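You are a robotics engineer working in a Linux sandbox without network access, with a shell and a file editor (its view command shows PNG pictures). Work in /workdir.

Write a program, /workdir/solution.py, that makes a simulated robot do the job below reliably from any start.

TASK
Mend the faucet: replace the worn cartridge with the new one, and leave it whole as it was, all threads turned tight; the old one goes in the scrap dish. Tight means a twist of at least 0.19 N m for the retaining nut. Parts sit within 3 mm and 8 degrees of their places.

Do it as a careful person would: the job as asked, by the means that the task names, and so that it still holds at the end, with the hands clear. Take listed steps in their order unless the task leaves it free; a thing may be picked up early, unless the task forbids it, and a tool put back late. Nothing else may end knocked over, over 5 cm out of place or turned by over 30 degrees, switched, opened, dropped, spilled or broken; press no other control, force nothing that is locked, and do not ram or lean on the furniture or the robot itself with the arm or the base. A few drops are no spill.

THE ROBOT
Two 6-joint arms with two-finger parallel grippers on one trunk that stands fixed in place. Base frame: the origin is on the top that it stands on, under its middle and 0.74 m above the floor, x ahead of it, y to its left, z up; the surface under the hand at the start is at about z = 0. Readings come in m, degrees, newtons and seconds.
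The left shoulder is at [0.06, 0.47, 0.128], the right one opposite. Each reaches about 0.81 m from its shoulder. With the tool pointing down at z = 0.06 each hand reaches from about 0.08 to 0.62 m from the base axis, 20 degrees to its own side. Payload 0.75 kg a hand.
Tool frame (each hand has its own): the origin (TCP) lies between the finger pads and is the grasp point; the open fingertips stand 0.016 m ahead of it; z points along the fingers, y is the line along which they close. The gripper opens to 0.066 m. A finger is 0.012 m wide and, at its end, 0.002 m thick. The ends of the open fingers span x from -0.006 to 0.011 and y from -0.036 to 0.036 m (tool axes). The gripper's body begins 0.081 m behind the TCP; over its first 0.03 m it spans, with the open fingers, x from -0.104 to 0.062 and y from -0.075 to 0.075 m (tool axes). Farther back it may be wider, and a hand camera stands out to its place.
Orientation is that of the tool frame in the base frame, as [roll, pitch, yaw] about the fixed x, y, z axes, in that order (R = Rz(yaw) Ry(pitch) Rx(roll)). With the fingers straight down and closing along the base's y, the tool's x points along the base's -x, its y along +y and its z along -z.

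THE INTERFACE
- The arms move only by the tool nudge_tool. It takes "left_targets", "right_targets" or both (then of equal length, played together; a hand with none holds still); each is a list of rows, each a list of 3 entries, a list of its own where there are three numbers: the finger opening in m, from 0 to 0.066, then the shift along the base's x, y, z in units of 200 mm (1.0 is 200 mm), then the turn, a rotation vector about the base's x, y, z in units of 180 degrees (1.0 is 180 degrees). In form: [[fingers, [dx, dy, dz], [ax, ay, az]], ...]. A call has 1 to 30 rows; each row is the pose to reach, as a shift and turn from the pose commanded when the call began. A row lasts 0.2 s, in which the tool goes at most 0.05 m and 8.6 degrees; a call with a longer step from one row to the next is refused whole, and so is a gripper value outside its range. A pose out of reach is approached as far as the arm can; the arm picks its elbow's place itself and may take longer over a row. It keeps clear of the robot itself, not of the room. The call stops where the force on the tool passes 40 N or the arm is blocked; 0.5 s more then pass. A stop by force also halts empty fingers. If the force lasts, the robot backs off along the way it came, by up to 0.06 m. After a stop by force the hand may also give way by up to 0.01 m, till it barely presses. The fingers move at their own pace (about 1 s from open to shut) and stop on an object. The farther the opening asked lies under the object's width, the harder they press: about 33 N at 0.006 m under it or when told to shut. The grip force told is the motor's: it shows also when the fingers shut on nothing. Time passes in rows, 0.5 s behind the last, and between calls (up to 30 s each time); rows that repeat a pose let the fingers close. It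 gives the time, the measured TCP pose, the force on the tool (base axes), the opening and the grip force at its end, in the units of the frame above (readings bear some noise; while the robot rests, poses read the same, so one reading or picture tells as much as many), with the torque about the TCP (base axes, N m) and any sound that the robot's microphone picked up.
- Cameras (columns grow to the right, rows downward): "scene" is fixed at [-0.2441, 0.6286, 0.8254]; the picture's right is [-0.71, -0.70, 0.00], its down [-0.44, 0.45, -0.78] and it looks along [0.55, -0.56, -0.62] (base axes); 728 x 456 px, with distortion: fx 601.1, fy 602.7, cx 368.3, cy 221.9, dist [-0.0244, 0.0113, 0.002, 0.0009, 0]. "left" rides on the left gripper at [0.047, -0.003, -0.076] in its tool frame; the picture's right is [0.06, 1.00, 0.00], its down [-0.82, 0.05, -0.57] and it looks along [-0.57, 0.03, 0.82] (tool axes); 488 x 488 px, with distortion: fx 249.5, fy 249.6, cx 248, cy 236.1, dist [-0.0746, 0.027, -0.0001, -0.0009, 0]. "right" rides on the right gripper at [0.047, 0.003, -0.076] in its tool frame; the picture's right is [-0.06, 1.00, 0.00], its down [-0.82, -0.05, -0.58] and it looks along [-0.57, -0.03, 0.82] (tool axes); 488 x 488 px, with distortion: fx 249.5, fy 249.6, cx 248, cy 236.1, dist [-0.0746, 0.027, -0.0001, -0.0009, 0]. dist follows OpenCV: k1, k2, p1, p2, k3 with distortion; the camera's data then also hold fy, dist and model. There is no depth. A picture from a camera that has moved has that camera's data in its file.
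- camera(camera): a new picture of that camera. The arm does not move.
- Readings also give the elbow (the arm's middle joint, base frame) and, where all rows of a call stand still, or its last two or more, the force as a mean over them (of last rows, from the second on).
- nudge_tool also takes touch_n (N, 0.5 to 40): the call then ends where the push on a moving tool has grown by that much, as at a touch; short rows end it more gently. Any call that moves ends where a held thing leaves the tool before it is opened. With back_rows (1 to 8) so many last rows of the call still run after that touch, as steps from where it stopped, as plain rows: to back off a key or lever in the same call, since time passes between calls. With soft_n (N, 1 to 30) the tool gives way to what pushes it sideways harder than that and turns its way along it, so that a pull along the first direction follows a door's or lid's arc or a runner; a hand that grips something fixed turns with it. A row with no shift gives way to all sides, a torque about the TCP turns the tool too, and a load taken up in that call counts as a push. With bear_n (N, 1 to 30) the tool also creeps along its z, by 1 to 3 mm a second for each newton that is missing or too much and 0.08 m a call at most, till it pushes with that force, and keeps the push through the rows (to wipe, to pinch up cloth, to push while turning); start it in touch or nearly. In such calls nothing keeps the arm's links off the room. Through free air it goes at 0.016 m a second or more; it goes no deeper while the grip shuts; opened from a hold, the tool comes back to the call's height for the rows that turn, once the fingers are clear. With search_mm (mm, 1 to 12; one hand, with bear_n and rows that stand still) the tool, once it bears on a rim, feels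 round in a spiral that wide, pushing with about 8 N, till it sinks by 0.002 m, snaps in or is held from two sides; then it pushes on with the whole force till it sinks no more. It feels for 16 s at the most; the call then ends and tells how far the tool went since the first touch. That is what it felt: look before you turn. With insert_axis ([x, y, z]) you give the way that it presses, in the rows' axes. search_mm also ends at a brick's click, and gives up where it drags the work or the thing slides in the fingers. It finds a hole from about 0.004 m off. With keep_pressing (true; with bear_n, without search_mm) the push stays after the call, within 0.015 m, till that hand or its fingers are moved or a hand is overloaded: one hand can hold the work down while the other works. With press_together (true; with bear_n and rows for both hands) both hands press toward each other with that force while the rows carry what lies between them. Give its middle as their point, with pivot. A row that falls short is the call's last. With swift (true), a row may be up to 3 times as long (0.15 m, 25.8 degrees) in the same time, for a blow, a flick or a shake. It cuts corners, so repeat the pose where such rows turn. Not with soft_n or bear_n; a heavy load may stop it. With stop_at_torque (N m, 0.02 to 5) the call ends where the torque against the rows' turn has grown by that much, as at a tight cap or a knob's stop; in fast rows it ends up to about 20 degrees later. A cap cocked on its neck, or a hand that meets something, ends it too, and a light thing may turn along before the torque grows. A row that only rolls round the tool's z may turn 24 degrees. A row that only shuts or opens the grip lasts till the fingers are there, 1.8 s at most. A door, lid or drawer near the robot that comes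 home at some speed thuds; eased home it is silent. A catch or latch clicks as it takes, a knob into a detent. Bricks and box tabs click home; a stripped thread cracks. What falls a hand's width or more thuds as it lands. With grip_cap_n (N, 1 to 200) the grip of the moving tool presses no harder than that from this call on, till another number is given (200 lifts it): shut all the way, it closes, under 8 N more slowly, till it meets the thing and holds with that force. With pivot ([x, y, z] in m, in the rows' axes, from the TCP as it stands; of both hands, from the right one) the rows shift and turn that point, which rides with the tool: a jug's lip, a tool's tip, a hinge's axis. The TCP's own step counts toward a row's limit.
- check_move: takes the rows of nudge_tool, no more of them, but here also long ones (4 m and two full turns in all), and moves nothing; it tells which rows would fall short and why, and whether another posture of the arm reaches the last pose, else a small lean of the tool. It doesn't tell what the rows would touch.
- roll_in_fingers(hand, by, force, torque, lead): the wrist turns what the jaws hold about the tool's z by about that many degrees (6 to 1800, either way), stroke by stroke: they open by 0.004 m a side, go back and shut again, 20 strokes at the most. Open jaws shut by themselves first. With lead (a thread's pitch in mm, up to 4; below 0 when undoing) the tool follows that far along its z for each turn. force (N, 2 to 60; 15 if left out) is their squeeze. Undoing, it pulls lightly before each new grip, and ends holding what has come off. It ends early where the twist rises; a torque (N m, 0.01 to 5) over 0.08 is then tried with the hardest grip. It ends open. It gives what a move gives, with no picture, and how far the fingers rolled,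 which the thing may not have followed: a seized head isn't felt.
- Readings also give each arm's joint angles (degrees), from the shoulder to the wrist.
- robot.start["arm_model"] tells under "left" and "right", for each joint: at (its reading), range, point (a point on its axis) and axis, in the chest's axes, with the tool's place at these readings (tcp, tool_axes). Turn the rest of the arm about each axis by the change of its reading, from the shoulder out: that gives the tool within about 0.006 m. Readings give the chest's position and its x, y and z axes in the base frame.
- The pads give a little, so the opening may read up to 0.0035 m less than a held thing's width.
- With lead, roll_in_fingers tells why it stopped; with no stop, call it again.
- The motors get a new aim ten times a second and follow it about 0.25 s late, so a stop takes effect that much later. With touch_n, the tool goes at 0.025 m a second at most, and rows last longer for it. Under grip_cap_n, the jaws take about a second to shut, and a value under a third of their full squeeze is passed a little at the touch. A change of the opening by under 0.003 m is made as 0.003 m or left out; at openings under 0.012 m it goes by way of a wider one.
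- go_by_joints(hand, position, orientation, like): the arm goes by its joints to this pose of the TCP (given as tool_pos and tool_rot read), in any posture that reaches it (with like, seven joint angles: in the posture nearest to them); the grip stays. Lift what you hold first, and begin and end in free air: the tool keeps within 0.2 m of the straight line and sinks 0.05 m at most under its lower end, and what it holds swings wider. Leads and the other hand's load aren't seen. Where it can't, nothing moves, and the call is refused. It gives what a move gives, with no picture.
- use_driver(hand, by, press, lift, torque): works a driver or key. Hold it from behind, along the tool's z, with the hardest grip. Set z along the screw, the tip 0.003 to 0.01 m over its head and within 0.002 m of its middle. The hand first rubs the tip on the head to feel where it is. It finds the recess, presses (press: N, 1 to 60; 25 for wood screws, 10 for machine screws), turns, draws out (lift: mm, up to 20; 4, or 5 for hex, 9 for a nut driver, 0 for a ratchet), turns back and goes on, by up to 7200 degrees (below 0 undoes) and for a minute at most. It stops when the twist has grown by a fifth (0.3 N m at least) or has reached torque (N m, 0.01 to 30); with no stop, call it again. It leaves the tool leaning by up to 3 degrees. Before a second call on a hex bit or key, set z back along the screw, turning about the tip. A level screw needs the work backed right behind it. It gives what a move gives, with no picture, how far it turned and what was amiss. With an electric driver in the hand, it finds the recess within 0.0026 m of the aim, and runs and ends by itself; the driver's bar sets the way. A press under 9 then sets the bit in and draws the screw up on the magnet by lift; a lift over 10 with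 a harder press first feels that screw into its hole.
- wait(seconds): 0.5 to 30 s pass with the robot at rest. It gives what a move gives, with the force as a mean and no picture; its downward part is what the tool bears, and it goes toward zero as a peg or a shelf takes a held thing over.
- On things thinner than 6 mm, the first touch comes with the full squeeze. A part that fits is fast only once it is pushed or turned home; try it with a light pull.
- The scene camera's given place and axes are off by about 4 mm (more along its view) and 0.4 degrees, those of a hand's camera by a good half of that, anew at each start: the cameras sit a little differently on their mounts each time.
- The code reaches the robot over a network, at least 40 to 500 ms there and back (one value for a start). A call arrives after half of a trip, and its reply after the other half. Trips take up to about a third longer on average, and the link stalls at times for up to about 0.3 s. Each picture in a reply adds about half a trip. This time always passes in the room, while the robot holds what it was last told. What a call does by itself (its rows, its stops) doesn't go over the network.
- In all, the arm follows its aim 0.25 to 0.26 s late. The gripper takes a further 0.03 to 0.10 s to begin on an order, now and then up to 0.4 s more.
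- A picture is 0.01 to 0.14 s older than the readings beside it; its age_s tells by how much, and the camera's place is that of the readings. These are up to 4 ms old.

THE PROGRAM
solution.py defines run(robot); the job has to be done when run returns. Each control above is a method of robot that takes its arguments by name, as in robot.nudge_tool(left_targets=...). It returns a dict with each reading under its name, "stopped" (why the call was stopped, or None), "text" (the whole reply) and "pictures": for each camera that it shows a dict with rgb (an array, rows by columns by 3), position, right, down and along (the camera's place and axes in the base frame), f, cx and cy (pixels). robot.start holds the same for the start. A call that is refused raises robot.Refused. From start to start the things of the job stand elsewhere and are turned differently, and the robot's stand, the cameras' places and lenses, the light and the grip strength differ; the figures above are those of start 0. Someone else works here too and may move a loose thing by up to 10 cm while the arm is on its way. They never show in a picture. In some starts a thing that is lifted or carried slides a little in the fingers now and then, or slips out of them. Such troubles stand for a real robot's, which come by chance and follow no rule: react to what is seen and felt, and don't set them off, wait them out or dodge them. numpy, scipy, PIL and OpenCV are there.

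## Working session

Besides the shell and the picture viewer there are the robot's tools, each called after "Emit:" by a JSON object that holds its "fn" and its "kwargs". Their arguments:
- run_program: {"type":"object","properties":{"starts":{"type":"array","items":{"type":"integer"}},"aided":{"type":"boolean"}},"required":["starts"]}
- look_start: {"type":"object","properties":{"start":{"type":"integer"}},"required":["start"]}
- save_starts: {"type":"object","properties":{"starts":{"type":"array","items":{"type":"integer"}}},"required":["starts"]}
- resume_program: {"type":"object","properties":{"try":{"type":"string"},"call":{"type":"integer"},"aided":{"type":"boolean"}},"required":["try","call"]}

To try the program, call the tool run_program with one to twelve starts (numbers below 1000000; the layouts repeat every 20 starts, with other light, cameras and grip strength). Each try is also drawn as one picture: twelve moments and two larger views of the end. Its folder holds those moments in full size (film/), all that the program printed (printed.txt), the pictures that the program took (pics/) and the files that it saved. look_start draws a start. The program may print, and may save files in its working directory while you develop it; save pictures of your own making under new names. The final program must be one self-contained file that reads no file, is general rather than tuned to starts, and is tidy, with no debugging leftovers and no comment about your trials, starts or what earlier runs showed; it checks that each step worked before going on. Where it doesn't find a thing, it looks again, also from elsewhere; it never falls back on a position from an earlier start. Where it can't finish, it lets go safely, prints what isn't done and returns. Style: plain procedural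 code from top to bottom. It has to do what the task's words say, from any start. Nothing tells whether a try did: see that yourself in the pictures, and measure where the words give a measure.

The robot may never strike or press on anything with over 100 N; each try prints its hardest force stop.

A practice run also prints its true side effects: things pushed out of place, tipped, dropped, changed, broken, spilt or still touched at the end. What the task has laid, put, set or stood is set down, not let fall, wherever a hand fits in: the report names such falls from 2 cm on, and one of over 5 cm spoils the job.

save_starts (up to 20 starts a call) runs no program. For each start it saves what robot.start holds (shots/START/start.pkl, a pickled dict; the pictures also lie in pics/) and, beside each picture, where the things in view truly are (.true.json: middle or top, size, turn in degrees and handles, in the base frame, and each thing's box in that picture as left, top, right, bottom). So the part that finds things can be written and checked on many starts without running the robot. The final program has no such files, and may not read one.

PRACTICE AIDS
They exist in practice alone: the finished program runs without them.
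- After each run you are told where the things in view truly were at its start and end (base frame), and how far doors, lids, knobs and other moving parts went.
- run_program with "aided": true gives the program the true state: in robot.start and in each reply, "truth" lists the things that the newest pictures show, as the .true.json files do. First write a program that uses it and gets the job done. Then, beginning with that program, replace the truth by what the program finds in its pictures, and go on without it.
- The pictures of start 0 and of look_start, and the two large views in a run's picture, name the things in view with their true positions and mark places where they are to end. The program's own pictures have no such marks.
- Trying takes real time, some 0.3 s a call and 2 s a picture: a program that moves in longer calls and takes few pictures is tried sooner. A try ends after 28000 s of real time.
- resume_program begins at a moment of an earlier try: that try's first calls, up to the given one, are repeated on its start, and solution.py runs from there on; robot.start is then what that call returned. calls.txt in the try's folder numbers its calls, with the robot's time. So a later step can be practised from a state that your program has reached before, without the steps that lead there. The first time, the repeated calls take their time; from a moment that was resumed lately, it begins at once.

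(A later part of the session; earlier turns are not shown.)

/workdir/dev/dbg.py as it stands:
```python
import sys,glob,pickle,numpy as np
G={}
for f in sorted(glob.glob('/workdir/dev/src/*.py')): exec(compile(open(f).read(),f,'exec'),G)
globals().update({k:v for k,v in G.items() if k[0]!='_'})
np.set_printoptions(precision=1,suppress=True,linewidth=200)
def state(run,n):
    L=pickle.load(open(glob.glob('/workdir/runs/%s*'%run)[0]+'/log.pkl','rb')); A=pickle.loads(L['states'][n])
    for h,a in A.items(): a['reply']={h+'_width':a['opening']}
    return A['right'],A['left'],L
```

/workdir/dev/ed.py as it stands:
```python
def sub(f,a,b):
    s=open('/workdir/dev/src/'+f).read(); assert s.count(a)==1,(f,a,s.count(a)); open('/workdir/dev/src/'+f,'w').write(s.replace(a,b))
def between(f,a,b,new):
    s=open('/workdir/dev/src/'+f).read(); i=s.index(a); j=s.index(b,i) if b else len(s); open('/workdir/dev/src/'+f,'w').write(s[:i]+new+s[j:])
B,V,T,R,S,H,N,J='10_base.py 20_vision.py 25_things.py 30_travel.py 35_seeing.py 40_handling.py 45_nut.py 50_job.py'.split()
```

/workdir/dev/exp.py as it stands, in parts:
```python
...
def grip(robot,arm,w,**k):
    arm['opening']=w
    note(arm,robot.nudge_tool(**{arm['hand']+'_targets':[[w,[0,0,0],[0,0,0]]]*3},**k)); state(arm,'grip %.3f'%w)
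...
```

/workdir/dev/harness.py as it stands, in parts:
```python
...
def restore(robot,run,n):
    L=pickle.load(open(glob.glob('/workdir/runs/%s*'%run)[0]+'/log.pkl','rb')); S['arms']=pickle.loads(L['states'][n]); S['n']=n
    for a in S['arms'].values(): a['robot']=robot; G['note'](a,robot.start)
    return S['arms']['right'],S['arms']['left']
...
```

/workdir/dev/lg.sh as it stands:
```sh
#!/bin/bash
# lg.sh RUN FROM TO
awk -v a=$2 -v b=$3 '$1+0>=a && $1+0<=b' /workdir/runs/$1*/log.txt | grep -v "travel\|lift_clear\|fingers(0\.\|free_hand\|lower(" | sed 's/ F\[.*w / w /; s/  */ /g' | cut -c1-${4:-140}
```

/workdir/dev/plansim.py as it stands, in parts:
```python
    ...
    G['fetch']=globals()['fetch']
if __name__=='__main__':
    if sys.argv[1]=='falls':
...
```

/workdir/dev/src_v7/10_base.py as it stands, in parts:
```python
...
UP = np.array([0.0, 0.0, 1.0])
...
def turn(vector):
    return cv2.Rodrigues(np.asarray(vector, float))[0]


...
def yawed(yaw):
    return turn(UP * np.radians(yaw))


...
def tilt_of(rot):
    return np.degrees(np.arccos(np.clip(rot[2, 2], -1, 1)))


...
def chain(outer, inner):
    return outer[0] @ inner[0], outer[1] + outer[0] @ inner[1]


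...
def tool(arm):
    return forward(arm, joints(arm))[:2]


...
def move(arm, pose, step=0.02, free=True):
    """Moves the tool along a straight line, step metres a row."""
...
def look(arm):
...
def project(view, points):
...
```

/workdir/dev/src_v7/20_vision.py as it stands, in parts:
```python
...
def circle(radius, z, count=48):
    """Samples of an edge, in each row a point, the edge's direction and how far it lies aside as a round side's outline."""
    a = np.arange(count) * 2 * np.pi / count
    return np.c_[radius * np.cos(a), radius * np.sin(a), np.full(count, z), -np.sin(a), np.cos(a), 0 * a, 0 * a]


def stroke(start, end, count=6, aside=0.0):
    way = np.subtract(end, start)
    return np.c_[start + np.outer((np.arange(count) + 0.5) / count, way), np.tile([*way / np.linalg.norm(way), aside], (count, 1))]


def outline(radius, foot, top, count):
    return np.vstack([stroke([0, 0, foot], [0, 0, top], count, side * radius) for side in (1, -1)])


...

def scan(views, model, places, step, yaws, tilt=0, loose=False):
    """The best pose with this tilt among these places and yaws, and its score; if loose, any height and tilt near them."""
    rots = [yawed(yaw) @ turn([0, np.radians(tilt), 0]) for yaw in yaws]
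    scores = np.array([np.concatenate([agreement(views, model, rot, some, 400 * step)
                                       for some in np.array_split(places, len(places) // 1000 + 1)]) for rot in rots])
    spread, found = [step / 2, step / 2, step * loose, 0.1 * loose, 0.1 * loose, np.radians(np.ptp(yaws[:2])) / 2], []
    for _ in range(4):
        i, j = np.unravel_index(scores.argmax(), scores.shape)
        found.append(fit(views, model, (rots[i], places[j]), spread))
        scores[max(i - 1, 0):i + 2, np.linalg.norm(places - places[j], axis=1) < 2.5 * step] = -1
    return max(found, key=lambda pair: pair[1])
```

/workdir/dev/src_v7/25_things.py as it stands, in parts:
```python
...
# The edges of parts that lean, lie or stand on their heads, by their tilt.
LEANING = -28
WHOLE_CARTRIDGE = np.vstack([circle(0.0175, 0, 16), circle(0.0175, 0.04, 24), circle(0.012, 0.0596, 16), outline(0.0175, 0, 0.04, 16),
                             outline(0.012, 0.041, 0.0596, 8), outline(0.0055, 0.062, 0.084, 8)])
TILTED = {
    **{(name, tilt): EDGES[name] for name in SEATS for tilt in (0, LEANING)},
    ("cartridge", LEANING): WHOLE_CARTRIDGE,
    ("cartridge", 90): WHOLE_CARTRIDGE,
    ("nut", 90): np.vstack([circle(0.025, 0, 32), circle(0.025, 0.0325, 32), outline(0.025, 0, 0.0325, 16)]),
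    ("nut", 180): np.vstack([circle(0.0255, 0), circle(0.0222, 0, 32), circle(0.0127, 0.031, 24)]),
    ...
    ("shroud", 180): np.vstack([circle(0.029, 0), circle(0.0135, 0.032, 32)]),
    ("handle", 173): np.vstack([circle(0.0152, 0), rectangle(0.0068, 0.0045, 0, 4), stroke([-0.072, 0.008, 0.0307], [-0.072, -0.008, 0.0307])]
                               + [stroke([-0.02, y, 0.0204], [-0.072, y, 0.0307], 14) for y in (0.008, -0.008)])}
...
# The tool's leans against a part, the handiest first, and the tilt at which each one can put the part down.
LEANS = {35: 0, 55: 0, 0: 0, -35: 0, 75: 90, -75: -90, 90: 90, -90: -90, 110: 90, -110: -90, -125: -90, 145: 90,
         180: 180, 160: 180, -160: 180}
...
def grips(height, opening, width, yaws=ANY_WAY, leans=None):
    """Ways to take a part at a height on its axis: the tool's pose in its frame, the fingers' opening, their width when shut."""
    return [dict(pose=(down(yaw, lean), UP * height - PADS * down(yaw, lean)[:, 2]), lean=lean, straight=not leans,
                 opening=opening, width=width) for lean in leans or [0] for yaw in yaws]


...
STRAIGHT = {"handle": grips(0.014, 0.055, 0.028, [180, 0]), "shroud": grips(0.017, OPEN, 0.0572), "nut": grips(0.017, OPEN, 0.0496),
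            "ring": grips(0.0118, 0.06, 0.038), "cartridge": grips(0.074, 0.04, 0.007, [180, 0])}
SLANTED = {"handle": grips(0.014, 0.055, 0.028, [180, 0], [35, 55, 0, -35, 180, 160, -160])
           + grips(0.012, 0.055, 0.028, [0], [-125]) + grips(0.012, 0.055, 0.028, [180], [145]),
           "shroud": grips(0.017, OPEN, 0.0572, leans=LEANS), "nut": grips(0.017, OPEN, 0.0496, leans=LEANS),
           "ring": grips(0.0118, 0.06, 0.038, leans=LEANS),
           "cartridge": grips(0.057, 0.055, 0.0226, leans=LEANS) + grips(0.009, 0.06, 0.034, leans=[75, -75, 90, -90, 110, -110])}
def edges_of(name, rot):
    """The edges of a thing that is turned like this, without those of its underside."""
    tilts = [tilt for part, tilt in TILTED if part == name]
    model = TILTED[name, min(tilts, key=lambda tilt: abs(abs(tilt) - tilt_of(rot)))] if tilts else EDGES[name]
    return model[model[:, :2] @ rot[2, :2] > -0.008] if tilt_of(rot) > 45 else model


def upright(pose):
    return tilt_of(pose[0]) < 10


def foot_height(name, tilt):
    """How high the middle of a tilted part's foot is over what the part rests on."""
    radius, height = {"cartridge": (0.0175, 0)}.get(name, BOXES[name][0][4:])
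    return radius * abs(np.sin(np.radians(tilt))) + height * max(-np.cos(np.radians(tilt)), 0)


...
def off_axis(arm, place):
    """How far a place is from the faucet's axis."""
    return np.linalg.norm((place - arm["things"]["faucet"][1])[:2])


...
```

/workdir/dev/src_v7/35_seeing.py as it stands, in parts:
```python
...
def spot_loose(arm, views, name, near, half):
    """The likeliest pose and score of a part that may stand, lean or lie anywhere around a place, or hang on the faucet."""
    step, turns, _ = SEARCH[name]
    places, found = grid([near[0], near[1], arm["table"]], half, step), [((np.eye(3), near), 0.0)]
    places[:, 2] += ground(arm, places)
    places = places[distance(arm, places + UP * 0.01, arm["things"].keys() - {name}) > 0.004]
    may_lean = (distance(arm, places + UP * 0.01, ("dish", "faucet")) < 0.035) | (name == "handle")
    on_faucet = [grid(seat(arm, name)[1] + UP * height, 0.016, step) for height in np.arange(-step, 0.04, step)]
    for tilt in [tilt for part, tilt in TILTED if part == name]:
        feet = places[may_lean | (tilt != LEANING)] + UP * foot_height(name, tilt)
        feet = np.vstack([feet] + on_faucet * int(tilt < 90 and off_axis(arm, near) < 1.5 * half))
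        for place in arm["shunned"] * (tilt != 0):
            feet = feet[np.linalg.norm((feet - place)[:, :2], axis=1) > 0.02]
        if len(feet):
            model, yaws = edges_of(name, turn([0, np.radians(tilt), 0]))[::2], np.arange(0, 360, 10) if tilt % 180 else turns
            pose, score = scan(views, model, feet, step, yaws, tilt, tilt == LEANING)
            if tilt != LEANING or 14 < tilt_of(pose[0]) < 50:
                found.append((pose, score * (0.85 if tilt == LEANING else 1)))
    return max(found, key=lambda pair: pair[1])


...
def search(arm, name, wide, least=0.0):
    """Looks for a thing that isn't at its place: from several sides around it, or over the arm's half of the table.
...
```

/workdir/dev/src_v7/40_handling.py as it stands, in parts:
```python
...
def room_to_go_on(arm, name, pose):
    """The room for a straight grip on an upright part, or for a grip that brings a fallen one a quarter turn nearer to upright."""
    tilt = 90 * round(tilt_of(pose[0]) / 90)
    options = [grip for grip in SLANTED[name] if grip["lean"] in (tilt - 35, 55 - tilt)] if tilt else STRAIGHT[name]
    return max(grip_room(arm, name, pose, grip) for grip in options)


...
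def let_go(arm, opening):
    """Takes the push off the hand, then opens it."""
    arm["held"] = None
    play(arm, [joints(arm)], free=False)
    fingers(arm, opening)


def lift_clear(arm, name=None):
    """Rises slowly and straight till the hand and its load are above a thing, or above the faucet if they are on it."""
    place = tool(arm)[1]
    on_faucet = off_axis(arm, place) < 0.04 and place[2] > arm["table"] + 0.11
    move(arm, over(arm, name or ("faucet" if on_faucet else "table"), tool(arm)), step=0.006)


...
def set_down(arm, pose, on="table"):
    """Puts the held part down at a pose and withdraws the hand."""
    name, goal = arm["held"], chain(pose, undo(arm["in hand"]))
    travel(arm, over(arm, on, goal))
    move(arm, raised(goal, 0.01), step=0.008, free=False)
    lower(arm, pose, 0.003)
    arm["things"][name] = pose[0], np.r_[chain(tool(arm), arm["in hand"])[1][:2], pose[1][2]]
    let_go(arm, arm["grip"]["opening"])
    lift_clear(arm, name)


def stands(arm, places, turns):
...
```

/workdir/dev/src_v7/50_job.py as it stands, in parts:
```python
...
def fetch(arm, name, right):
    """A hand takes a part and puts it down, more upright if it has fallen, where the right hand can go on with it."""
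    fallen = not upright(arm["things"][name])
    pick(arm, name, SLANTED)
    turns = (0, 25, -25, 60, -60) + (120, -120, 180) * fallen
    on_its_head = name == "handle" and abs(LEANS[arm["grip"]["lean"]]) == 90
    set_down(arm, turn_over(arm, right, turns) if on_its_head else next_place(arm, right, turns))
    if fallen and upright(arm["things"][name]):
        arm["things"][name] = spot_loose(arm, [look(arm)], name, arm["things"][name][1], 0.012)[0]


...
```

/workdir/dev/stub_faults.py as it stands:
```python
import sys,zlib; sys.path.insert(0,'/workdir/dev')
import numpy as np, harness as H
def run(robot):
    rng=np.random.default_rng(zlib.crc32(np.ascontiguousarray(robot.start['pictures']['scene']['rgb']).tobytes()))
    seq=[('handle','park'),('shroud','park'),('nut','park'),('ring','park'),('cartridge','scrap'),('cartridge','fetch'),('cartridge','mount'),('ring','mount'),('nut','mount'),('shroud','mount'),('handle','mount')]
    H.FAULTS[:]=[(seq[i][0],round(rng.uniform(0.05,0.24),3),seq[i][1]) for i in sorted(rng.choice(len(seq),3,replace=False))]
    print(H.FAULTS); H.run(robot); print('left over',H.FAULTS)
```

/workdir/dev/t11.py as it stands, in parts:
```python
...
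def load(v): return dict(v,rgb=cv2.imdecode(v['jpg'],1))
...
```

View /workdir/v/a.png

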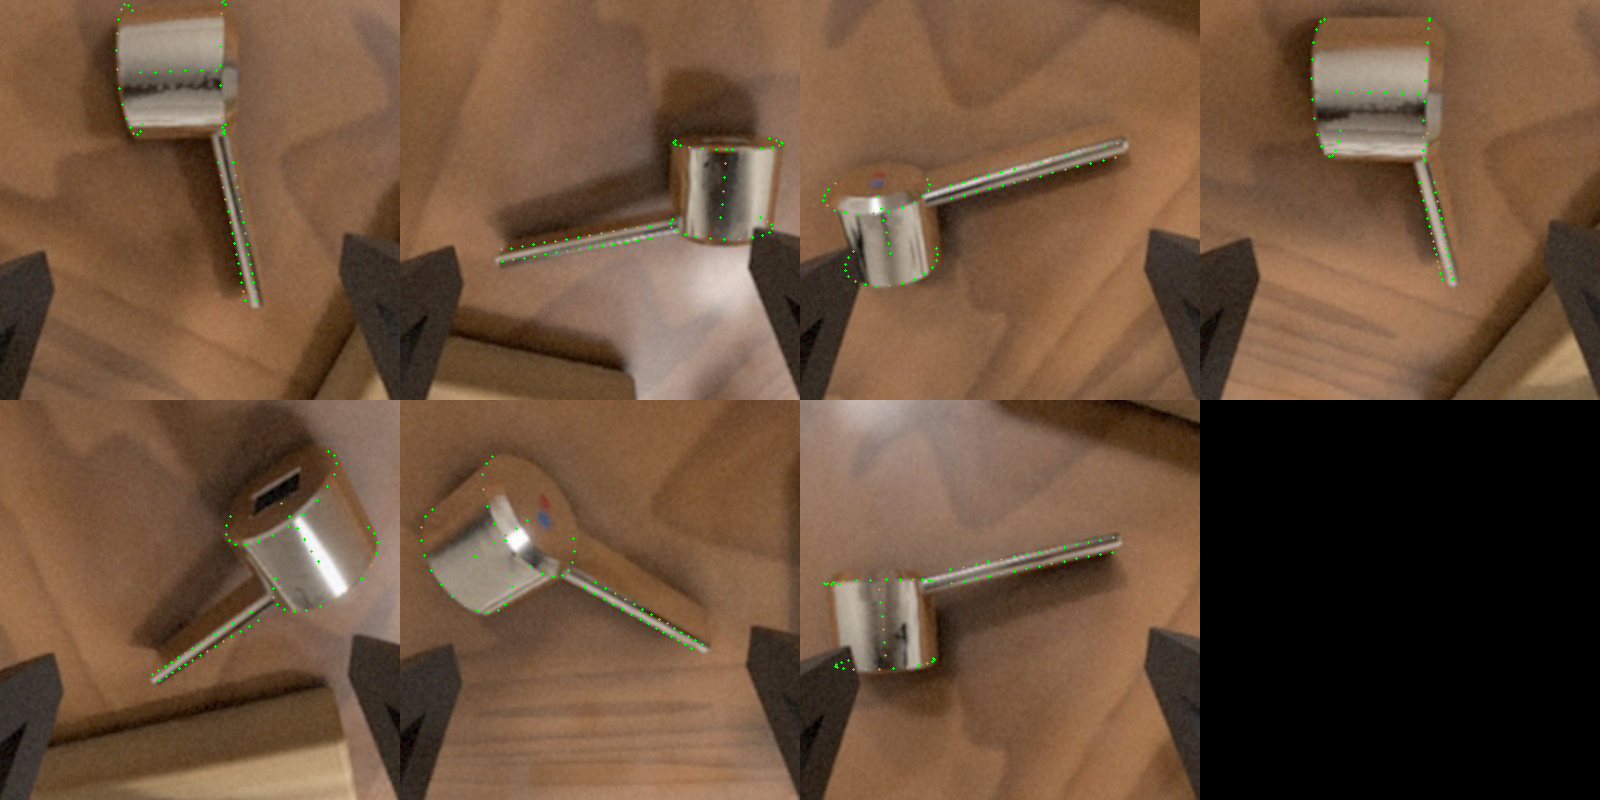

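```bash
cd /workdir/dev; cat > e1.py <<'E'
from ed import *
sub(V,'''def scan(views, model, places, step, yaws, tilt=0, loose=False):
    """The best pose with this tilt among these places and yaws, and its score; if loose, any height and tilt near them."""
    rots = [yawed(yaw) @ turn([0, np.radians(tilt), 0]) for yaw in yaws]''',
'''def scan(views, model, places, step, yaws, tilted=np.eye(3), loose=False):
    """The best pose so tilted among these places and yaws, and its score; if loose, any height and tilt near them."""
    rots = [yawed(yaw) @ tilted for yaw in yaws]''')
sub(T,'''LEANING = -28
''','''LEANING = -28
SIDEWAYS = 84        # the handle's tilt when its lever lies on edge
ON_EDGE = [98, -98]  # how it is then turned round its own axis
''')
sub(T,'''    ("handle", 173):''','''    ("handle", SIDEWAYS): np.vstack([circle(0.0152, 0, 24), circle(0.0158, 0.025, 24), outline(0.0155, 0, 0.025, 6)]
                                    + [stroke([-0.02, y, z], [-0.0725, y, z + 0.009], 14) for y in (0.008, -0.008) for z in (0.023, 0.026)]),
    ("handle", 173):''')
sub(T,'''LEANS = {35: 0, 55: 0, 0: 0, -35: 0, 75: 90,''','''LEANS = {35: 0, 55: 0, 0: 0, -35: 0, 70: 20, 75: 90,''')
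sub(T,'''[35, 55, 0, -35, 180, 160, -160])
''','''[35, 55, 0, -35, 180, 160, -160]) + grips(0.008, 0.055, 0.026, ON_EDGE, [70])
''')
sub(T,'''{"cartridge": (0.0175, 0)}.get''','''{"cartridge": (0.0175, 0), "handle": (0.014, 0.028)}.get''')
between(S,'''    for tilt in [tilt for part, tilt in TILTED if part == name]:''','''    return max(found''','''    for tilt, spin in [(tilt, spin) for part, tilt in TILTED if part == name for spin in (ON_EDGE if tilt == SIDEWAYS else [0])]:
        feet = places[may_lean | (tilt != LEANING)] + UP * foot_height(name, tilt)
        feet = np.vstack([feet] + on_faucet * int(tilt < 45 and off_axis(arm, near) < 1.5 * half))
        for place in arm["shunned"] * (tilt != 0):
            feet = feet[np.linalg.norm((feet - place)[:, :2], axis=1) > 0.02]
        if len(feet):
            tilted, yaws = turn([0, np.radians(tilt), 0]) @ yawed(spin), np.arange(0, 360, 10) if tilt % 180 else turns
            pose, score = scan(views, edges_of(name, tilted)[::2], feet, step, yaws, tilted, tilt == LEANING)
            if tilt != LEANING or 14 < tilt_of(pose[0]) < 50:
                found.append((pose, score * (0.85 if tilt == LEANING else 1)))
''')
sub(H,'''    let_go(arm, arm["grip"]["opening"])
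    lift_clear(arm, name)''','''    let_go(arm, arm["grip"]["opening"])
    if name == "handle" and arm["grip"]["pose"][1][2] < 0.012:    # a finger is under the lever
        move(arm, chain(tool(arm), (np.eye(3), -0.035 * UP)), step=0.005)
    lift_clear(arm, name)''')
sub(J,'''    if fallen and upright(arm["things"][name]):
        arm["things"][name] = spot_loose(arm, [look(arm)], name, arm["things"][name][1], 0.012)[0]''',
'''    if fallen and tilt_of(arm["things"][name][0]) < 45:
        search(arm, name, wide=False)''')
E
PYTHONPATH=. python e1.py; python -c "
from dbg import *
for g in SLANTED['handle']+STRAIGHT['handle']: print(g['lean'],g['pose'][1]*1000)"
```

```text
35 [ 3.4 -0.  18.9]
35 [-3.4  0.  18.9]
55 [ 4.9 -0.  17.4]
55 [-4.9  0.  17.4]
0 [ 0.  0. 20.]
0 [ 0.  0. 20.]
-35 [-3.4  0.  18.9]
-35 [ 3.4  0.  18.9]
180 [ 0. -0.  8.]
180 [-0.  0.  8.]
160 [ 2.1 -0.   8.4]
160 [-2.1  0.   8.4]
-160 [-2.1  0.   8.4]
-160 [2.1 0.  8.4]
70 [ 0.8 -5.6 10.1]
70 [ 0.8  5.6 10.1]
-125 [4.9 0.  8.6]
145 [ 3.4 -0.   7.1]
0 [ 0.  0. 20.]
0 [ 0.  0. 20.]
```

```bash
cd /workdir/dev; cat > e2.py <<'E'
from ed import *
sub(H,'''arm["grip"]["pose"][1][2] < 0.012:''','''arm["grip"]["lean"] == 70:''')
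sub(T,''' + grips(0.008, 0.055, 0.026, ON_EDGE, [70])
''','''
           + grips(0.008, 0.055, 0.026, ON_EDGE, [70, 90, -90, 110, -110])
''')
sub(H,'''    options = [grip for grip in SLANTED[name] if grip["lean"] in (tilt - 35, 55 - tilt)] if tilt else STRAIGHT[name]''',
'''    options = [grip for grip in SLANTED[name] if abs(LEANS[grip["lean"]]) < tilt - 45] or STRAIGHT[name]''')
sub(H,'''    tilt = 90 * round(tilt_of(pose[0]) / 90)
''','''    tilt = tilt_of(pose[0])
''')
sub(J,'''abs(LEANS[arm["grip"]["lean"]]) == 90''','''arm["grip"]["lean"] in (-125, 145)''')
E
PYTHONPATH=. python e2.py; grep -n -A5 "def room_to_go_on" src/40*; head -3 ../runs/054_start164/calls.txt; tail -3 ../runs/054_start164/calls.txt
cat > ../solution.py <<'E'
import sys,pickle; sys.path.insert(0,'/workdir/dev')
import numpy as np, harness as H
G=H.G
def run(robot):
    right,left=H.restore(robot,'054_start164',66)
    def job(spy):
        for a in (right,left): a['robot']=spy
        right['things']['handle']=(np.eye(3),np.array([0.19,-0.10,right['table']]))
        right['things']['scrap']=G['raised'](right['things']['dish'],0.004)
        G['search'](right,'handle',False)
        G['attempt'](G['put_on'],'handle',right,left)
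    H.run(robot,job)
E
```

```text
20:def room_to_go_on(arm, name, pose):
21-    """The room for a straight grip on an upright part, or for a grip that brings a fallen one a quarter turn nearer to upright."""
22-    tilt = tilt_of(pose[0])
23-    options = [grip for grip in SLANTED[name] if abs(LEANS[grip["lean"]]) < tilt - 45] or STRAIGHT[name]
24-    return max(grip_room(arm, name, pose, grip) for grip in options)
25-
1 3.7 s nudge_tool
2 5.9 s nudge_tool
3 6.1 s camera
502 863.1 s nudge_tool
503 866.0 s nudge_tool
504 866.1 s camera
```

Emit:
{"fn": "resume_program", "kwargs": {"try": "054_start164", "call": 504, "aided": true}}

```text
start 164: the program ran to its end; ended at 1128 s after 114 calls; force stops 0; side effects: none; picture: runs/055_start164/film.png
truly, at the start (base frame, m): faucet body middle [0.224, 0.029, 0.065], turned -162.0 degrees; new cartridge middle [0.253, 0.204, 0.042], turned -69.0 degrees; chrome shroud middle [0.177, 0.014, 0.143], turned -162.0 degrees; faucet handle middle [0.204, 0.022, 0.189], turned -162.0 degrees; worn cartridge middle [0.177, 0.014, 0.147], turned -162.0 degrees; scrap dish top [0.282, -0.329, 0.004], turned -91.0 degrees; scrap dish middle [0.282, -0.329, 0.014], turned -91.0 degrees; faucet leaflet middle [0.515, -0.004, 0.133], turned -88.0 degrees
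truly, at the end (base frame, m): faucet body middle [0.224, 0.028, 0.065], turned -162.0 degrees; new cartridge middle [0.176, 0.013, 0.147], turned -162.0 degrees; chrome shroud middle [0.177, 0.012, 0.143], turned -164.0 degrees; faucet handle middle [0.204, 0.022, 0.189], turned -162.0 degrees; worn cartridge middle [0.283, -0.33, 0.046], turned -146.0 degrees; scrap dish top [0.282, -0.329, 0.004], turned -91.0 degrees; faucet leaflet middle [0.515, -0.004, 0.133], turned -88.0 degrees; scrap dish middle [0.282, -0.329, 0.014], turned -91.0 degrees
calls 180 real 178 s
```

```bash
cd /workdir/dev; ./lg.sh 055 0 200 170 | grep -v "fit#"
```

```text
 66 search(handle, False) right
 73 scan#0 v[1, 2, 3] 57 0.42 [ 151.4 -153.7 2.3] y-140.1 t[0. 0.] 7.0s
 73 scan#1 v[1, 2, 3] 57 0.49 [ 161.5 -146.6 7.1] y72.8 t[-28.8 -23.3] 6.0s
 73 scan#2 v[1, 2, 3] 36 0.66 [ 155.8 -166.6 16.2] y-145.9 t[-31.2 47.7] 5.3s
 73 scan#3 v[1, 2, 3] 36 0.54 [325.1 -30.4 16.2] y29.3 t[-28.6 49.3] 5.6s
 73 scan#4 v[1, 2, 3] 49 0.52 [ 151.6 -154.3 31.8] y-130.1 t[4.5 5.3] 4.6s
 73 fetch(handle) right
 73 pick(handle) right
 76 SIGHT handle 1 True 0.81
 79 SIGHT handle 2 True 0.70
 79 settle([ 152.8 -161.4 23.5] y-55.0 t[-3.4 4.9]) -> [ 153. -161.5 23.2] y-55.3 t[-3.5 5. ] w 54.9
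 80 fingers(0) -> 0.0285 [ 153.2 -161.7 22.5] y-54.9 t[-3.4 4.9] w 28.5
 82 set_down([ 160. -140. 16.3] y43.2 t[ 39.2 -41.8]) right
 91 T faucet handle [0.158, -0.171, 0.012] 46.0 84 [-0.011, 0.035]
 92 fetch(handle) right
 92 pick(handle) right
 94 SIGHT handle 1 True 0.69
 97 SIGHT handle 2 True 0.48
 97 settle([ 165.8 -144.5 22.1] y136.5 t[-14.3 13.4]) -> [ 166. -144.5 22.6] y137.1 t[-14.6 13.6] w 55.2
 98 T faucet handle [0.16, -0.169, 0.013] 45.0 86 [-0.01, 0.035]
 98 fingers(0) -> 0.0285 [ 166.3 -144.8 21.3] y137.0 t[-14.5 13.4] w 28.5
 100 set_down([ 140. -160. 7.1] y113.1 t[18.9 5.3]) right
 109 T faucet handle [0.167, -0.186, 0.013] 107.0 42 [-0.029, 0.054]
 110 T faucet handle [0.159, -0.188, 0.011] 112.0 33 [-0.03, 0.052]
 111 search(handle) right
 119 scan#11 v[11, 12, 13] 57 0.57 [ 143.6 -165.5 2.3] y111.3 t[0. 0.] 7.3s
 119 scan#12 v[11, 12, 13] 57 0.99 [ 134.1 -160.7 9.2] y112.8 t[ 24.9 -17.3] 5.5s
 119 scan#13 v[11, 12, 13] 36 0.51 [146.9 -87.3 16.2] y-161.1 t[-17.7 54.2] 5.2s
 119 scan#14 v[11, 12, 13] 36 0.58 [ 149.3 -156. 16.2] y128.3 t[-44.2 -36. ] 4.9s
 119 scan#15 v[11, 12, 13] 49 0.71 [ 143.4 -165.5 31.8] y115.2 t[ 3. -6.3] 4.2s
 119 fetch(handle) right
 119 pick(handle) right
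 122 SIGHT handle 1 True 1.07
 125 SIGHT handle 2 True 0.95
 129 settle([ 141.1 -164.4 28.4] y121.1 t[ -9.4 -12.5]) -> [ 141. -164.9 29.4] y121.3 t[ -9.6 -12.9] w 55.2
 130 fingers(0) -> 0.0291 [ 141.3 -164.4 29.5] y121.0 t[ -9.5 -12.7] w 29.1
 132 set_down([ 140. -160. 2.3] y-128.8 t[0. 0.]) right
 134 H faucet handle below TCP 3.4 tilt 1 z 0.063 w 29.1 
 140 T faucet handle [0.166, -0.129, 0.02] -128.0 0 [0.0, 0.039]
 142 search(handle) right
 150 scan#19 v[18, 19, 20] 57 0.84 [ 140.7 -154.7 2.3] y-127.8 t[0. 0.] 7.4s
 150 scan#20 v[18, 19, 20] 57 0.68 [ 137.7 -163.3 3.6] y-122.9 t[ 6.4 17.7] 5.5s
 150 scan#21 v[18, 19, 20] 36 0.53 [146.5 -86.9 16.2] y-161.6 t[-17.2 54.3] 5.0s
 150 scan#22 v[18, 19, 20] 36 0.52 [137.4 -61.2 46.7] y-146.7 t[ 31.9 -47.2] 4.9s
 150 scan#23 v[18, 19, 20] 49 0.55 [ 142.4 -157.5 31.8] y-131.0 t[4.6 5.3] 3.8s
 150 put_on(handle) right
 150 pick(handle) right
 153 SIGHT handle 1 True 1.12
 156 SIGHT handle 2 True 1.04
 157 settle([ 140.2 -155.4 21.4] y-127.6 t[0. 0.]) -> [ 140.5 -155.1 22.1] y-127.6 t[-0. 0.2] w 54.9
 158 fingers(0) -> 0.0279 [ 140.4 -155.1 21.7] y-127.6 t[-0. 0.2] w 27.9
 160 H faucet handle below TCP 3.0 tilt 1 z 0.027 w 27.9 
 160 mount() right
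 163 SIGHT faucet ['shroud'] 1 True 1.15
 166 settle([169.7 10.4 215.6] y-160.7 t[0.1 0.2], 0.0005) -> [169.4 10. 215. ] y-160.9 t[0.3 0.4] w 27.9
 167 ENTRY handle v25 true off [0.8 0.8] est [ 0.3 -0.2] inhand [ 0.1 0.5 19.4] dyaw 0.0 tilt 1 z 192.0 est 193.3
 172 snap_on() right
 176 HEARD snap
 180 SIGHT faucet ['handle'] 1 True 1.22
 180 END
 180 F faucet body [0.224, 0.028, 0.065] -162.0 0 [0.0, 0.129]
 180 F new cartridge [0.176, 0.013, 0.147] -162.0 0 [0.105, 0.189]
 180 F chrome shroud [0.177, 0.012, 0.143] -164.0 0 [0.126, 0.16]
 180 F faucet handle [0.204, 0.022, 0.189] -162.0 0 [0.169, 0.208]
 180 F worn cartridge [0.283, -0.33, 0.046] -146.0 0 [0.004, 0.088]
 180 F scrap dish [0.282, -0.329, 0.014] -91.0 0 [0.0, 0.028]
 180 F faucet leaflet [0.515, -0.004, 0.133] -88.0 0 [0.0, 0.265]
 180 F retaining nut [0.177, 0.013, 0.14] -84.0 0 [0.123, 0.156]
 180 F pressure ring [0.176, 0.014, 0.149] -156.0 0 [0.145, 0.153]
```

```bash
cd /workdir; cp dev/stub_faults.py solution.py
```

```text
(no output)
```

Emit:
{"fn": "run_program", "kwargs": {"starts": [166,167,168,169,170,171], "aided": true}}

```text
start 166: the program ran to its end; ended at 1780 s after 915 calls; force stops 0; side effects: none; picture: runs/056_start166/film.png
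truly, at the start (base frame, m): faucet body middle [0.164, -0.033, 0.065], turned -105.0 degrees; new cartridge middle [0.307, 0.22, 0.042], turned -75.0 degrees; chrome shroud middle [0.151, -0.081, 0.143], turned -105.0 degrees; faucet handle middle [0.158, -0.053, 0.189], turned -105.0 degrees; worn cartridge middle [0.151, -0.081, 0.147], turned -105.0 degrees; scrap dish top [0.312, -0.345, 0.004], turned -109.0 degrees; scrap dish middle [0.312, -0.345, 0.014], turned -109.0 degrees; faucet leaflet middle [0.552, -0.025, 0.133], turned -87.0 degrees
truly, at the end (base frame, m): faucet body middle [0.164, -0.033, 0.065], turned -105.0 degrees; new cartridge middle [0.307, 0.22, 0.042], turned -75.0 degrees; pressure ring middle [0.123, -0.155, 0.019], turned 110.0 degrees; chrome shroud middle [0.174, -0.223, 0.017], turned -116.0 degrees; retaining nut middle [0.254, -0.161, 0.017], turned -165.0 degrees; faucet handle middle [0.358, -0.158, 0.019], turned -135.0 degrees; worn cartridge middle [0.151, -0.081, 0.147], turned -105.0 degrees; scrap dish top [0.314, -0.345, 0.004], turned -110.0 degrees; scrap dish middle [0.314, -0.345, 0.014], turned -110.0 degrees
[('handle', 0.215, 'park'), ('ring', 0.077, 'park'), ('cartridge', 0.06, 'mount')]
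Mishap: the handle slipped in the fingers.
Mishap: the ring slipped in the fingers.
Mishap: there is no room to take the ring.
Mishap: the ring isn't found.
Mishap: the ring isn't between the fingers.
Mishap: the ring isn't found.
Mishap: something is in the left hand's way.
Mishap: the ring isn't found.
Stopped, because the tries with the ring keep failing. Not done: take the ring off, put the worn cartridge in the dish, put the cartridge on, put the ring on, put the nut on, put the shroud on, put the handle on.
calls 915 real 1237 s
left over [('cartridge', 0.06, 'mount')]

start 167: the program ran to its end; ended at 1154 s after 614 calls; force stops 0; side effects: none; picture: runs/056_start167/film.png
truly, at the start (base frame, m): faucet body middle [0.203, 0.03, 0.065], turned -72.0 degrees; new cartridge middle [0.238, 0.203, 0.042], turned -81.0 degrees; chrome shroud middle [0.218, -0.018, 0.143], turned -72.0 degrees; faucet handle middle [0.209, 0.009, 0.189], turned -72.0 degrees; worn cartridge middle [0.218, -0.018, 0.147], turned -72.0 degrees; scrap dish top [0.283, -0.336, 0.004], turned -87.0 degrees; scrap dish middle [0.283, -0.336, 0.014], turned -87.0 degrees; faucet leaflet middle [0.505, -0.026, 0.133], turned -86.0 degrees
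truly, at the end (base frame, m): faucet body middle [0.203, 0.03, 0.065], turned -72.0 degrees; new cartridge middle [0.238, 0.203, 0.042], turned -81.0 degrees; pressure ring middle [0.156, -0.146, 0.038], turned -95.0 degrees; chrome shroud middle [0.144, -0.159, 0.017], turned -165.0 degrees; retaining nut middle [0.324, -0.16, 0.017], turned -70.0 degrees; faucet handle middle [0.239, -0.182, 0.019], turned 123.0 degrees; worn cartridge middle [0.218, -0.018, 0.147], turned -73.0 degrees; scrap dish top [0.283, -0.336, 0.004], turned -87.0 degrees; scrap dish middle [0.283, -0.336, 0.014], turned -87.0 degrees
[('ring', 0.144, 'park'), ('cartridge', 0.22, 'scrap'), ('shroud', 0.184, 'mount')]
Mishap: the ring slipped in the fingers.
Mishap: there is no room to take the ring.
Mishap: there is no room to take the ring.
Mishap: there is no room to take the ring.
Mishap: there is no room to take the ring.
Mishap: there is no room to take the ring.
Mishap: there is no room to take the ring.
Stopped, because the tries with the ring keep failing. Not done: take the ring off, put the worn cartridge in the dish, put the cartridge on, put the ring on, put the nut on, put the shroud on, put the handle on.
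calls 614 real 829 s
left over [('cartridge', 0.22, 'scrap'), ('shroud', 0.184, 'mount')]

start 168: the program ran to its end; ended at 1331 s after 615 calls; force stops 0; side effects: none; picture: runs/056_start168/film.png
truly, at the start (base frame, m): faucet body middle [0.205, -0.01, 0.065], turned -115.0 degrees; new cartridge middle [0.262, 0.234, 0.042], turned -96.0 degrees; chrome shroud middle [0.184, -0.056, 0.143], turned -115.0 degrees; faucet handle middle [0.196, -0.03, 0.189], turned -115.0 degrees; worn cartridge middle [0.184, -0.056, 0.147], turned -115.0 degrees; scrap dish top [0.3, -0.323, 0.004], turned -123.0 degrees; scrap dish middle [0.3, -0.323, 0.014], turned -123.0 degrees; faucet leaflet middle [0.483, 0.0, 0.133], turned -80.0 degrees
truly, at the end (base frame, m): faucet body middle [0.205, -0.011, 0.065], turned -115.0 degrees; new cartridge middle [0.183, -0.056, 0.147], turned -116.0 degrees; chrome shroud middle [0.183, -0.056, 0.143], turned -116.0 degrees; faucet handle middle [0.197, -0.03, 0.189], turned -116.0 degrees; worn cartridge middle [0.3, -0.324, 0.046], turned -149.0 degrees; scrap dish top [0.3, -0.323, 0.004], turned -123.0 degrees; scrap dish middle [0.3, -0.323, 0.014], turned -123.0 degrees
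[('cartridge', 0.056, 'fetch'), ('cartridge', 0.102, 'mount'), ('nut', 0.071, 'mount')]
Mishap: the cartridge slipped in the fingers.
Mishap: the cartridge slipped in the fingers.
Mishap: the nut slipped in the fingers.
Mishap: the nut doesn't go onto its seat.
The faucet is mended.
calls 615 real 828 s
left over []

start 169: the program ran to its end; ended at 1163 s after 627 calls; force stops 0; side effects: mixer nut was dropped, not set down; mixer shroud was dropped, not set down; mixer cartridge was dropped, not set down; picture: runs/056_start169/film.png
truly, at the start (base frame, m): faucet body middle [0.175, -0.061, 0.065], turned -108.0 degrees; new cartridge middle [0.208, 0.238, 0.042], turned -62.0 degrees; chrome shroud middle [0.16, -0.109, 0.143], turned -108.0 degrees; faucet handle middle [0.169, -0.081, 0.189], turned -108.0 degrees; worn cartridge middle [0.16, -0.109, 0.147], turned -108.0 degrees; scrap dish top [0.242, -0.327, 0.004], turned -64.0 degrees; scrap dish middle [0.242, -0.327, 0.014], turned -64.0 degrees; faucet leaflet middle [0.437, -0.009, 0.133], turned -90.0 degrees
truly, at the end (base frame, m): faucet body middle [0.175, -0.061, 0.065], turned -108.0 degrees; new cartridge middle [0.16, -0.108, 0.147], turned -108.0 degrees; chrome shroud middle [0.16, -0.109, 0.143], turned 28.0 degrees; retaining nut middle [0.16, -0.109, 0.14], turned -143.0 degrees; faucet handle middle [0.169, -0.081, 0.189], turned -108.0 degrees; worn cartridge middle [0.247, -0.333, 0.046], turned -144.0 degrees; scrap dish top [0.244, -0.333, 0.004], turned -66.0 degrees; scrap dish middle [0.244, -0.333, 0.014], turned -66.0 degrees
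[('nut', 0.152, 'park'), ('cartridge', 0.167, 'mount'), ('shroud', 0.211, 'mount')]
Mishap: the nut slipped in the fingers.
Mishap: the cartridge slipped in the fingers.
Mishap: the shroud slipped in the fingers.
The faucet is mended.
calls 627 real 801 s
left over []

start 170: the program ran to its end; ended at 897 s after 431 calls; force stops 0; side effects: none; picture: runs/056_start170/film.png
truly, at the start (base frame, m): faucet body middle [0.214, -0.06, 0.065], turned -58.0 degrees; new cartridge middle [0.244, 0.16, 0.042], turned -89.0 degrees; chrome shroud middle [0.241, -0.103, 0.143], turned -58.0 degrees; faucet handle middle [0.225, -0.078, 0.189], turned -58.0 degrees; worn cartridge middle [0.241, -0.103, 0.147], turned -58.0 degrees; scrap dish top [0.261, -0.351, 0.004], turned -94.0 degrees; scrap dish middle [0.261, -0.351, 0.014], turned -94.0 degrees
truly, at the end (base frame, m): faucet body middle [0.214, -0.06, 0.065], turned -58.0 degrees; new cartridge middle [0.379, 0.085, 0.017], turned -26.0 degrees; pressure ring middle [0.478, -0.416, 0.004], turned 127.0 degrees; chrome shroud middle [0.377, -0.397, 0.017], turned -168.0 degrees; retaining nut middle [0.158, -0.261, 0.017], turned 25.0 degrees; faucet handle middle [0.11, -0.186, 0.019], turned 15.0 degrees; worn cartridge middle [0.264, -0.349, 0.046], turned -150.0 degrees; scrap dish top [0.261, -0.351, 0.004], turned -94.0 degrees; scrap dish middle [0.261, -0.351, 0.014], turned -94.0 degrees; faucet leaflet middle [0.485, -0.092, 0.133], turned -97.0 degrees
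[('ring', 0.065, 'park'), ('cartridge', 0.101, 'mount'), ('handle', 0.189, 'mount')]
Mishap: the ring slipped in the fingers.
Mishap: the cartridge slipped in the fingers.
Mishap: there is no room to take the cartridge.
Mishap: there is no room to take the cartridge.
Mishap: there is no room to take the cartridge.
Mishap: there is no room to take the cartridge.
Mishap: there is no room to take the cartridge.
Mishap: there is no room to take the cartridge.
Stopped, because the tries with the cartridge keep failing. Not done: put the cartridge on, put the ring on, put the nut on, put the shroud on, put the handle on.
calls 431 real 1000 s
left over [('handle', 0.189, 'mount')]

start 171: the program ran to its end; ended at 479 s after 188 calls; force stops 0; side effects: none; picture: runs/056_start171/film.png
truly, at the start (base frame, m): faucet body middle [0.207, -0.074, 0.065], turned -49.0 degrees; new cartridge middle [0.283, 0.156, 0.042], turned -77.0 degrees; chrome shroud middle [0.24, -0.112, 0.143], turned -49.0 degrees; faucet handle middle [0.221, -0.09, 0.189], turned -49.0 degrees; worn cartridge middle [0.24, -0.112, 0.147], turned -49.0 degrees; scrap dish top [0.29, -0.37, 0.004], turned -73.0 degrees; scrap dish middle [0.29, -0.37, 0.014], turned -73.0 degrees; faucet leaflet middle [0.499, -0.075, 0.133], turned -88.0 degrees
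truly, at the end (base frame, m): faucet body middle [0.207, -0.074, 0.065], turned -49.0 degrees; new cartridge middle [0.283, 0.156, 0.042], turned -77.0 degrees; chrome shroud middle [0.24, -0.112, 0.143], turned -49.0 degrees; retaining nut middle [0.24, -0.112, 0.14], turned -49.0 degrees; faucet handle middle [0.368, -0.31, 0.012], turned 175.0 degrees; worn cartridge middle [0.24, -0.112, 0.147], turned -49.0 degrees; scrap dish top [0.283, -0.374, 0.004], turned -69.0 degrees; scrap dish middle [0.283, -0.374, 0.014], turned -69.0 degrees; faucet leaflet middle [0.501, -0.075, 0.133], turned -87.0 degrees
[('handle', 0.089, 'park'), ('ring', 0.11, 'park'), ('nut', 0.155, 'mount')]
Mishap: the handle slipped in the fingers.
Mishap: the handle isn't between the fingers.
Mishap: there is no room to take the handle.
Mishap: there is no room to take the handle.
Mishap: there is no room to take the handle.
Mishap: there is no room to take the handle.
Mishap: there is no room to take the handle.
Stopped, because the tries with the handle keep failing. Not done: take the handle off, take the shroud off, take the nut off, take the ring off, put the worn cartridge in the dish, put the cartridge on, put the ring on, put the nut on, put the shroud on, put the handle on.
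calls 188 real 825 s
left over [('ring', 0.11, 'park'), ('nut', 0.155, 'mount')]
```

```bash
cd /workdir/dev; cat > t22.py <<'E'
from dbg import *
import cv2
def near(run,name,n=3):
    L=pickle.load(open(glob.glob('/workdir/runs/%s*'%run)[0]+'/log.pkl','rb')); out=[]
    t=[t for k,t in L['views'][-1]['truth'].items() if name in k][0]; c=np.array(t['centre']); print(run,t)
    vs=[v for v in L['views'] if any(name in k and np.linalg.norm(np.subtract(u['centre'],c))<0.004 for k,u in v['truth'].items()) and v['hand']=='right']
    vs=sorted(vs,key=lambda v:np.linalg.norm(project(v,c)-[248,150])/300+np.linalg.norm(v['pos']-c)/0.15); ch=[]
    for v in vs:
        if all(np.linalg.norm(v['pos']-u['pos'])>0.06 for u in ch): ch.append(v)
    for v in ch[:n]:
        im=cv2.imdecode(v['jpg'],1)[...,::-1]; half=min(199,int(250*0.11/np.linalg.norm(c-v['pos'])))
        x,y=np.clip(project(v,c).astype(int),0,487); im=np.pad(im,((200,200),(200,200),(0,0)))[y+200-half:y+200+half,x+200-half:x+200+half]
        im=(255*(cv2.resize(im,(320,320),interpolation=cv2.INTER_CUBIC)/255)**0.7).astype(np.uint8); out.append(cv2.putText(im,'%s n%d'%(run[-3:],v['n']),(3,14),0,0.45,(0,255,255),1))
    return out+[np.zeros((320,320,3),np.uint8)]*(n-len(out))
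if __name__=='__main__':
    a=sys.argv[1:]; cols=[np.vstack(near(a[i],a[i+1],2)) for i in range(0,len(a),2)]
    cv2.imwrite('/workdir/v/a.png',np.hstack(cols))
E
python t22.py 056_start166 ring 056_start167 ring 056_start170 "new cart" 056_start171 handle
```

```text
056_start166 {'name': 'pressure ring', 'centre': [0.123, -0.155, 0.019], 'size': [0.039, 0.039, 0.008], 'yaw': 110.0, 'tilt': 108, 'foot_top_z': [-0.004, 0.042]}
056_start167 {'name': 'pressure ring', 'centre': [0.156, -0.146, 0.038], 'size': [0.039, 0.039, 0.008], 'yaw': -95.0, 'tilt': 0, 'foot_top_z': [0.034, 0.042]}
056_start170 {'name': 'new cartridge', 'centre': [0.379, 0.085, 0.017], 'size': [0.035, 0.042, 0.084], 'yaw': -26.0, 'tilt': 102, 'foot_top_z': [-0.012, 0.046]}
056_start171 {'name': 'faucet handle', 'centre': [0.368, -0.31, 0.012], 'size': [0.09, 0.032, 0.039], 'yaw': 175.0, 'tilt': 84, 'foot_top_z': [-0.011, 0.035]}
```

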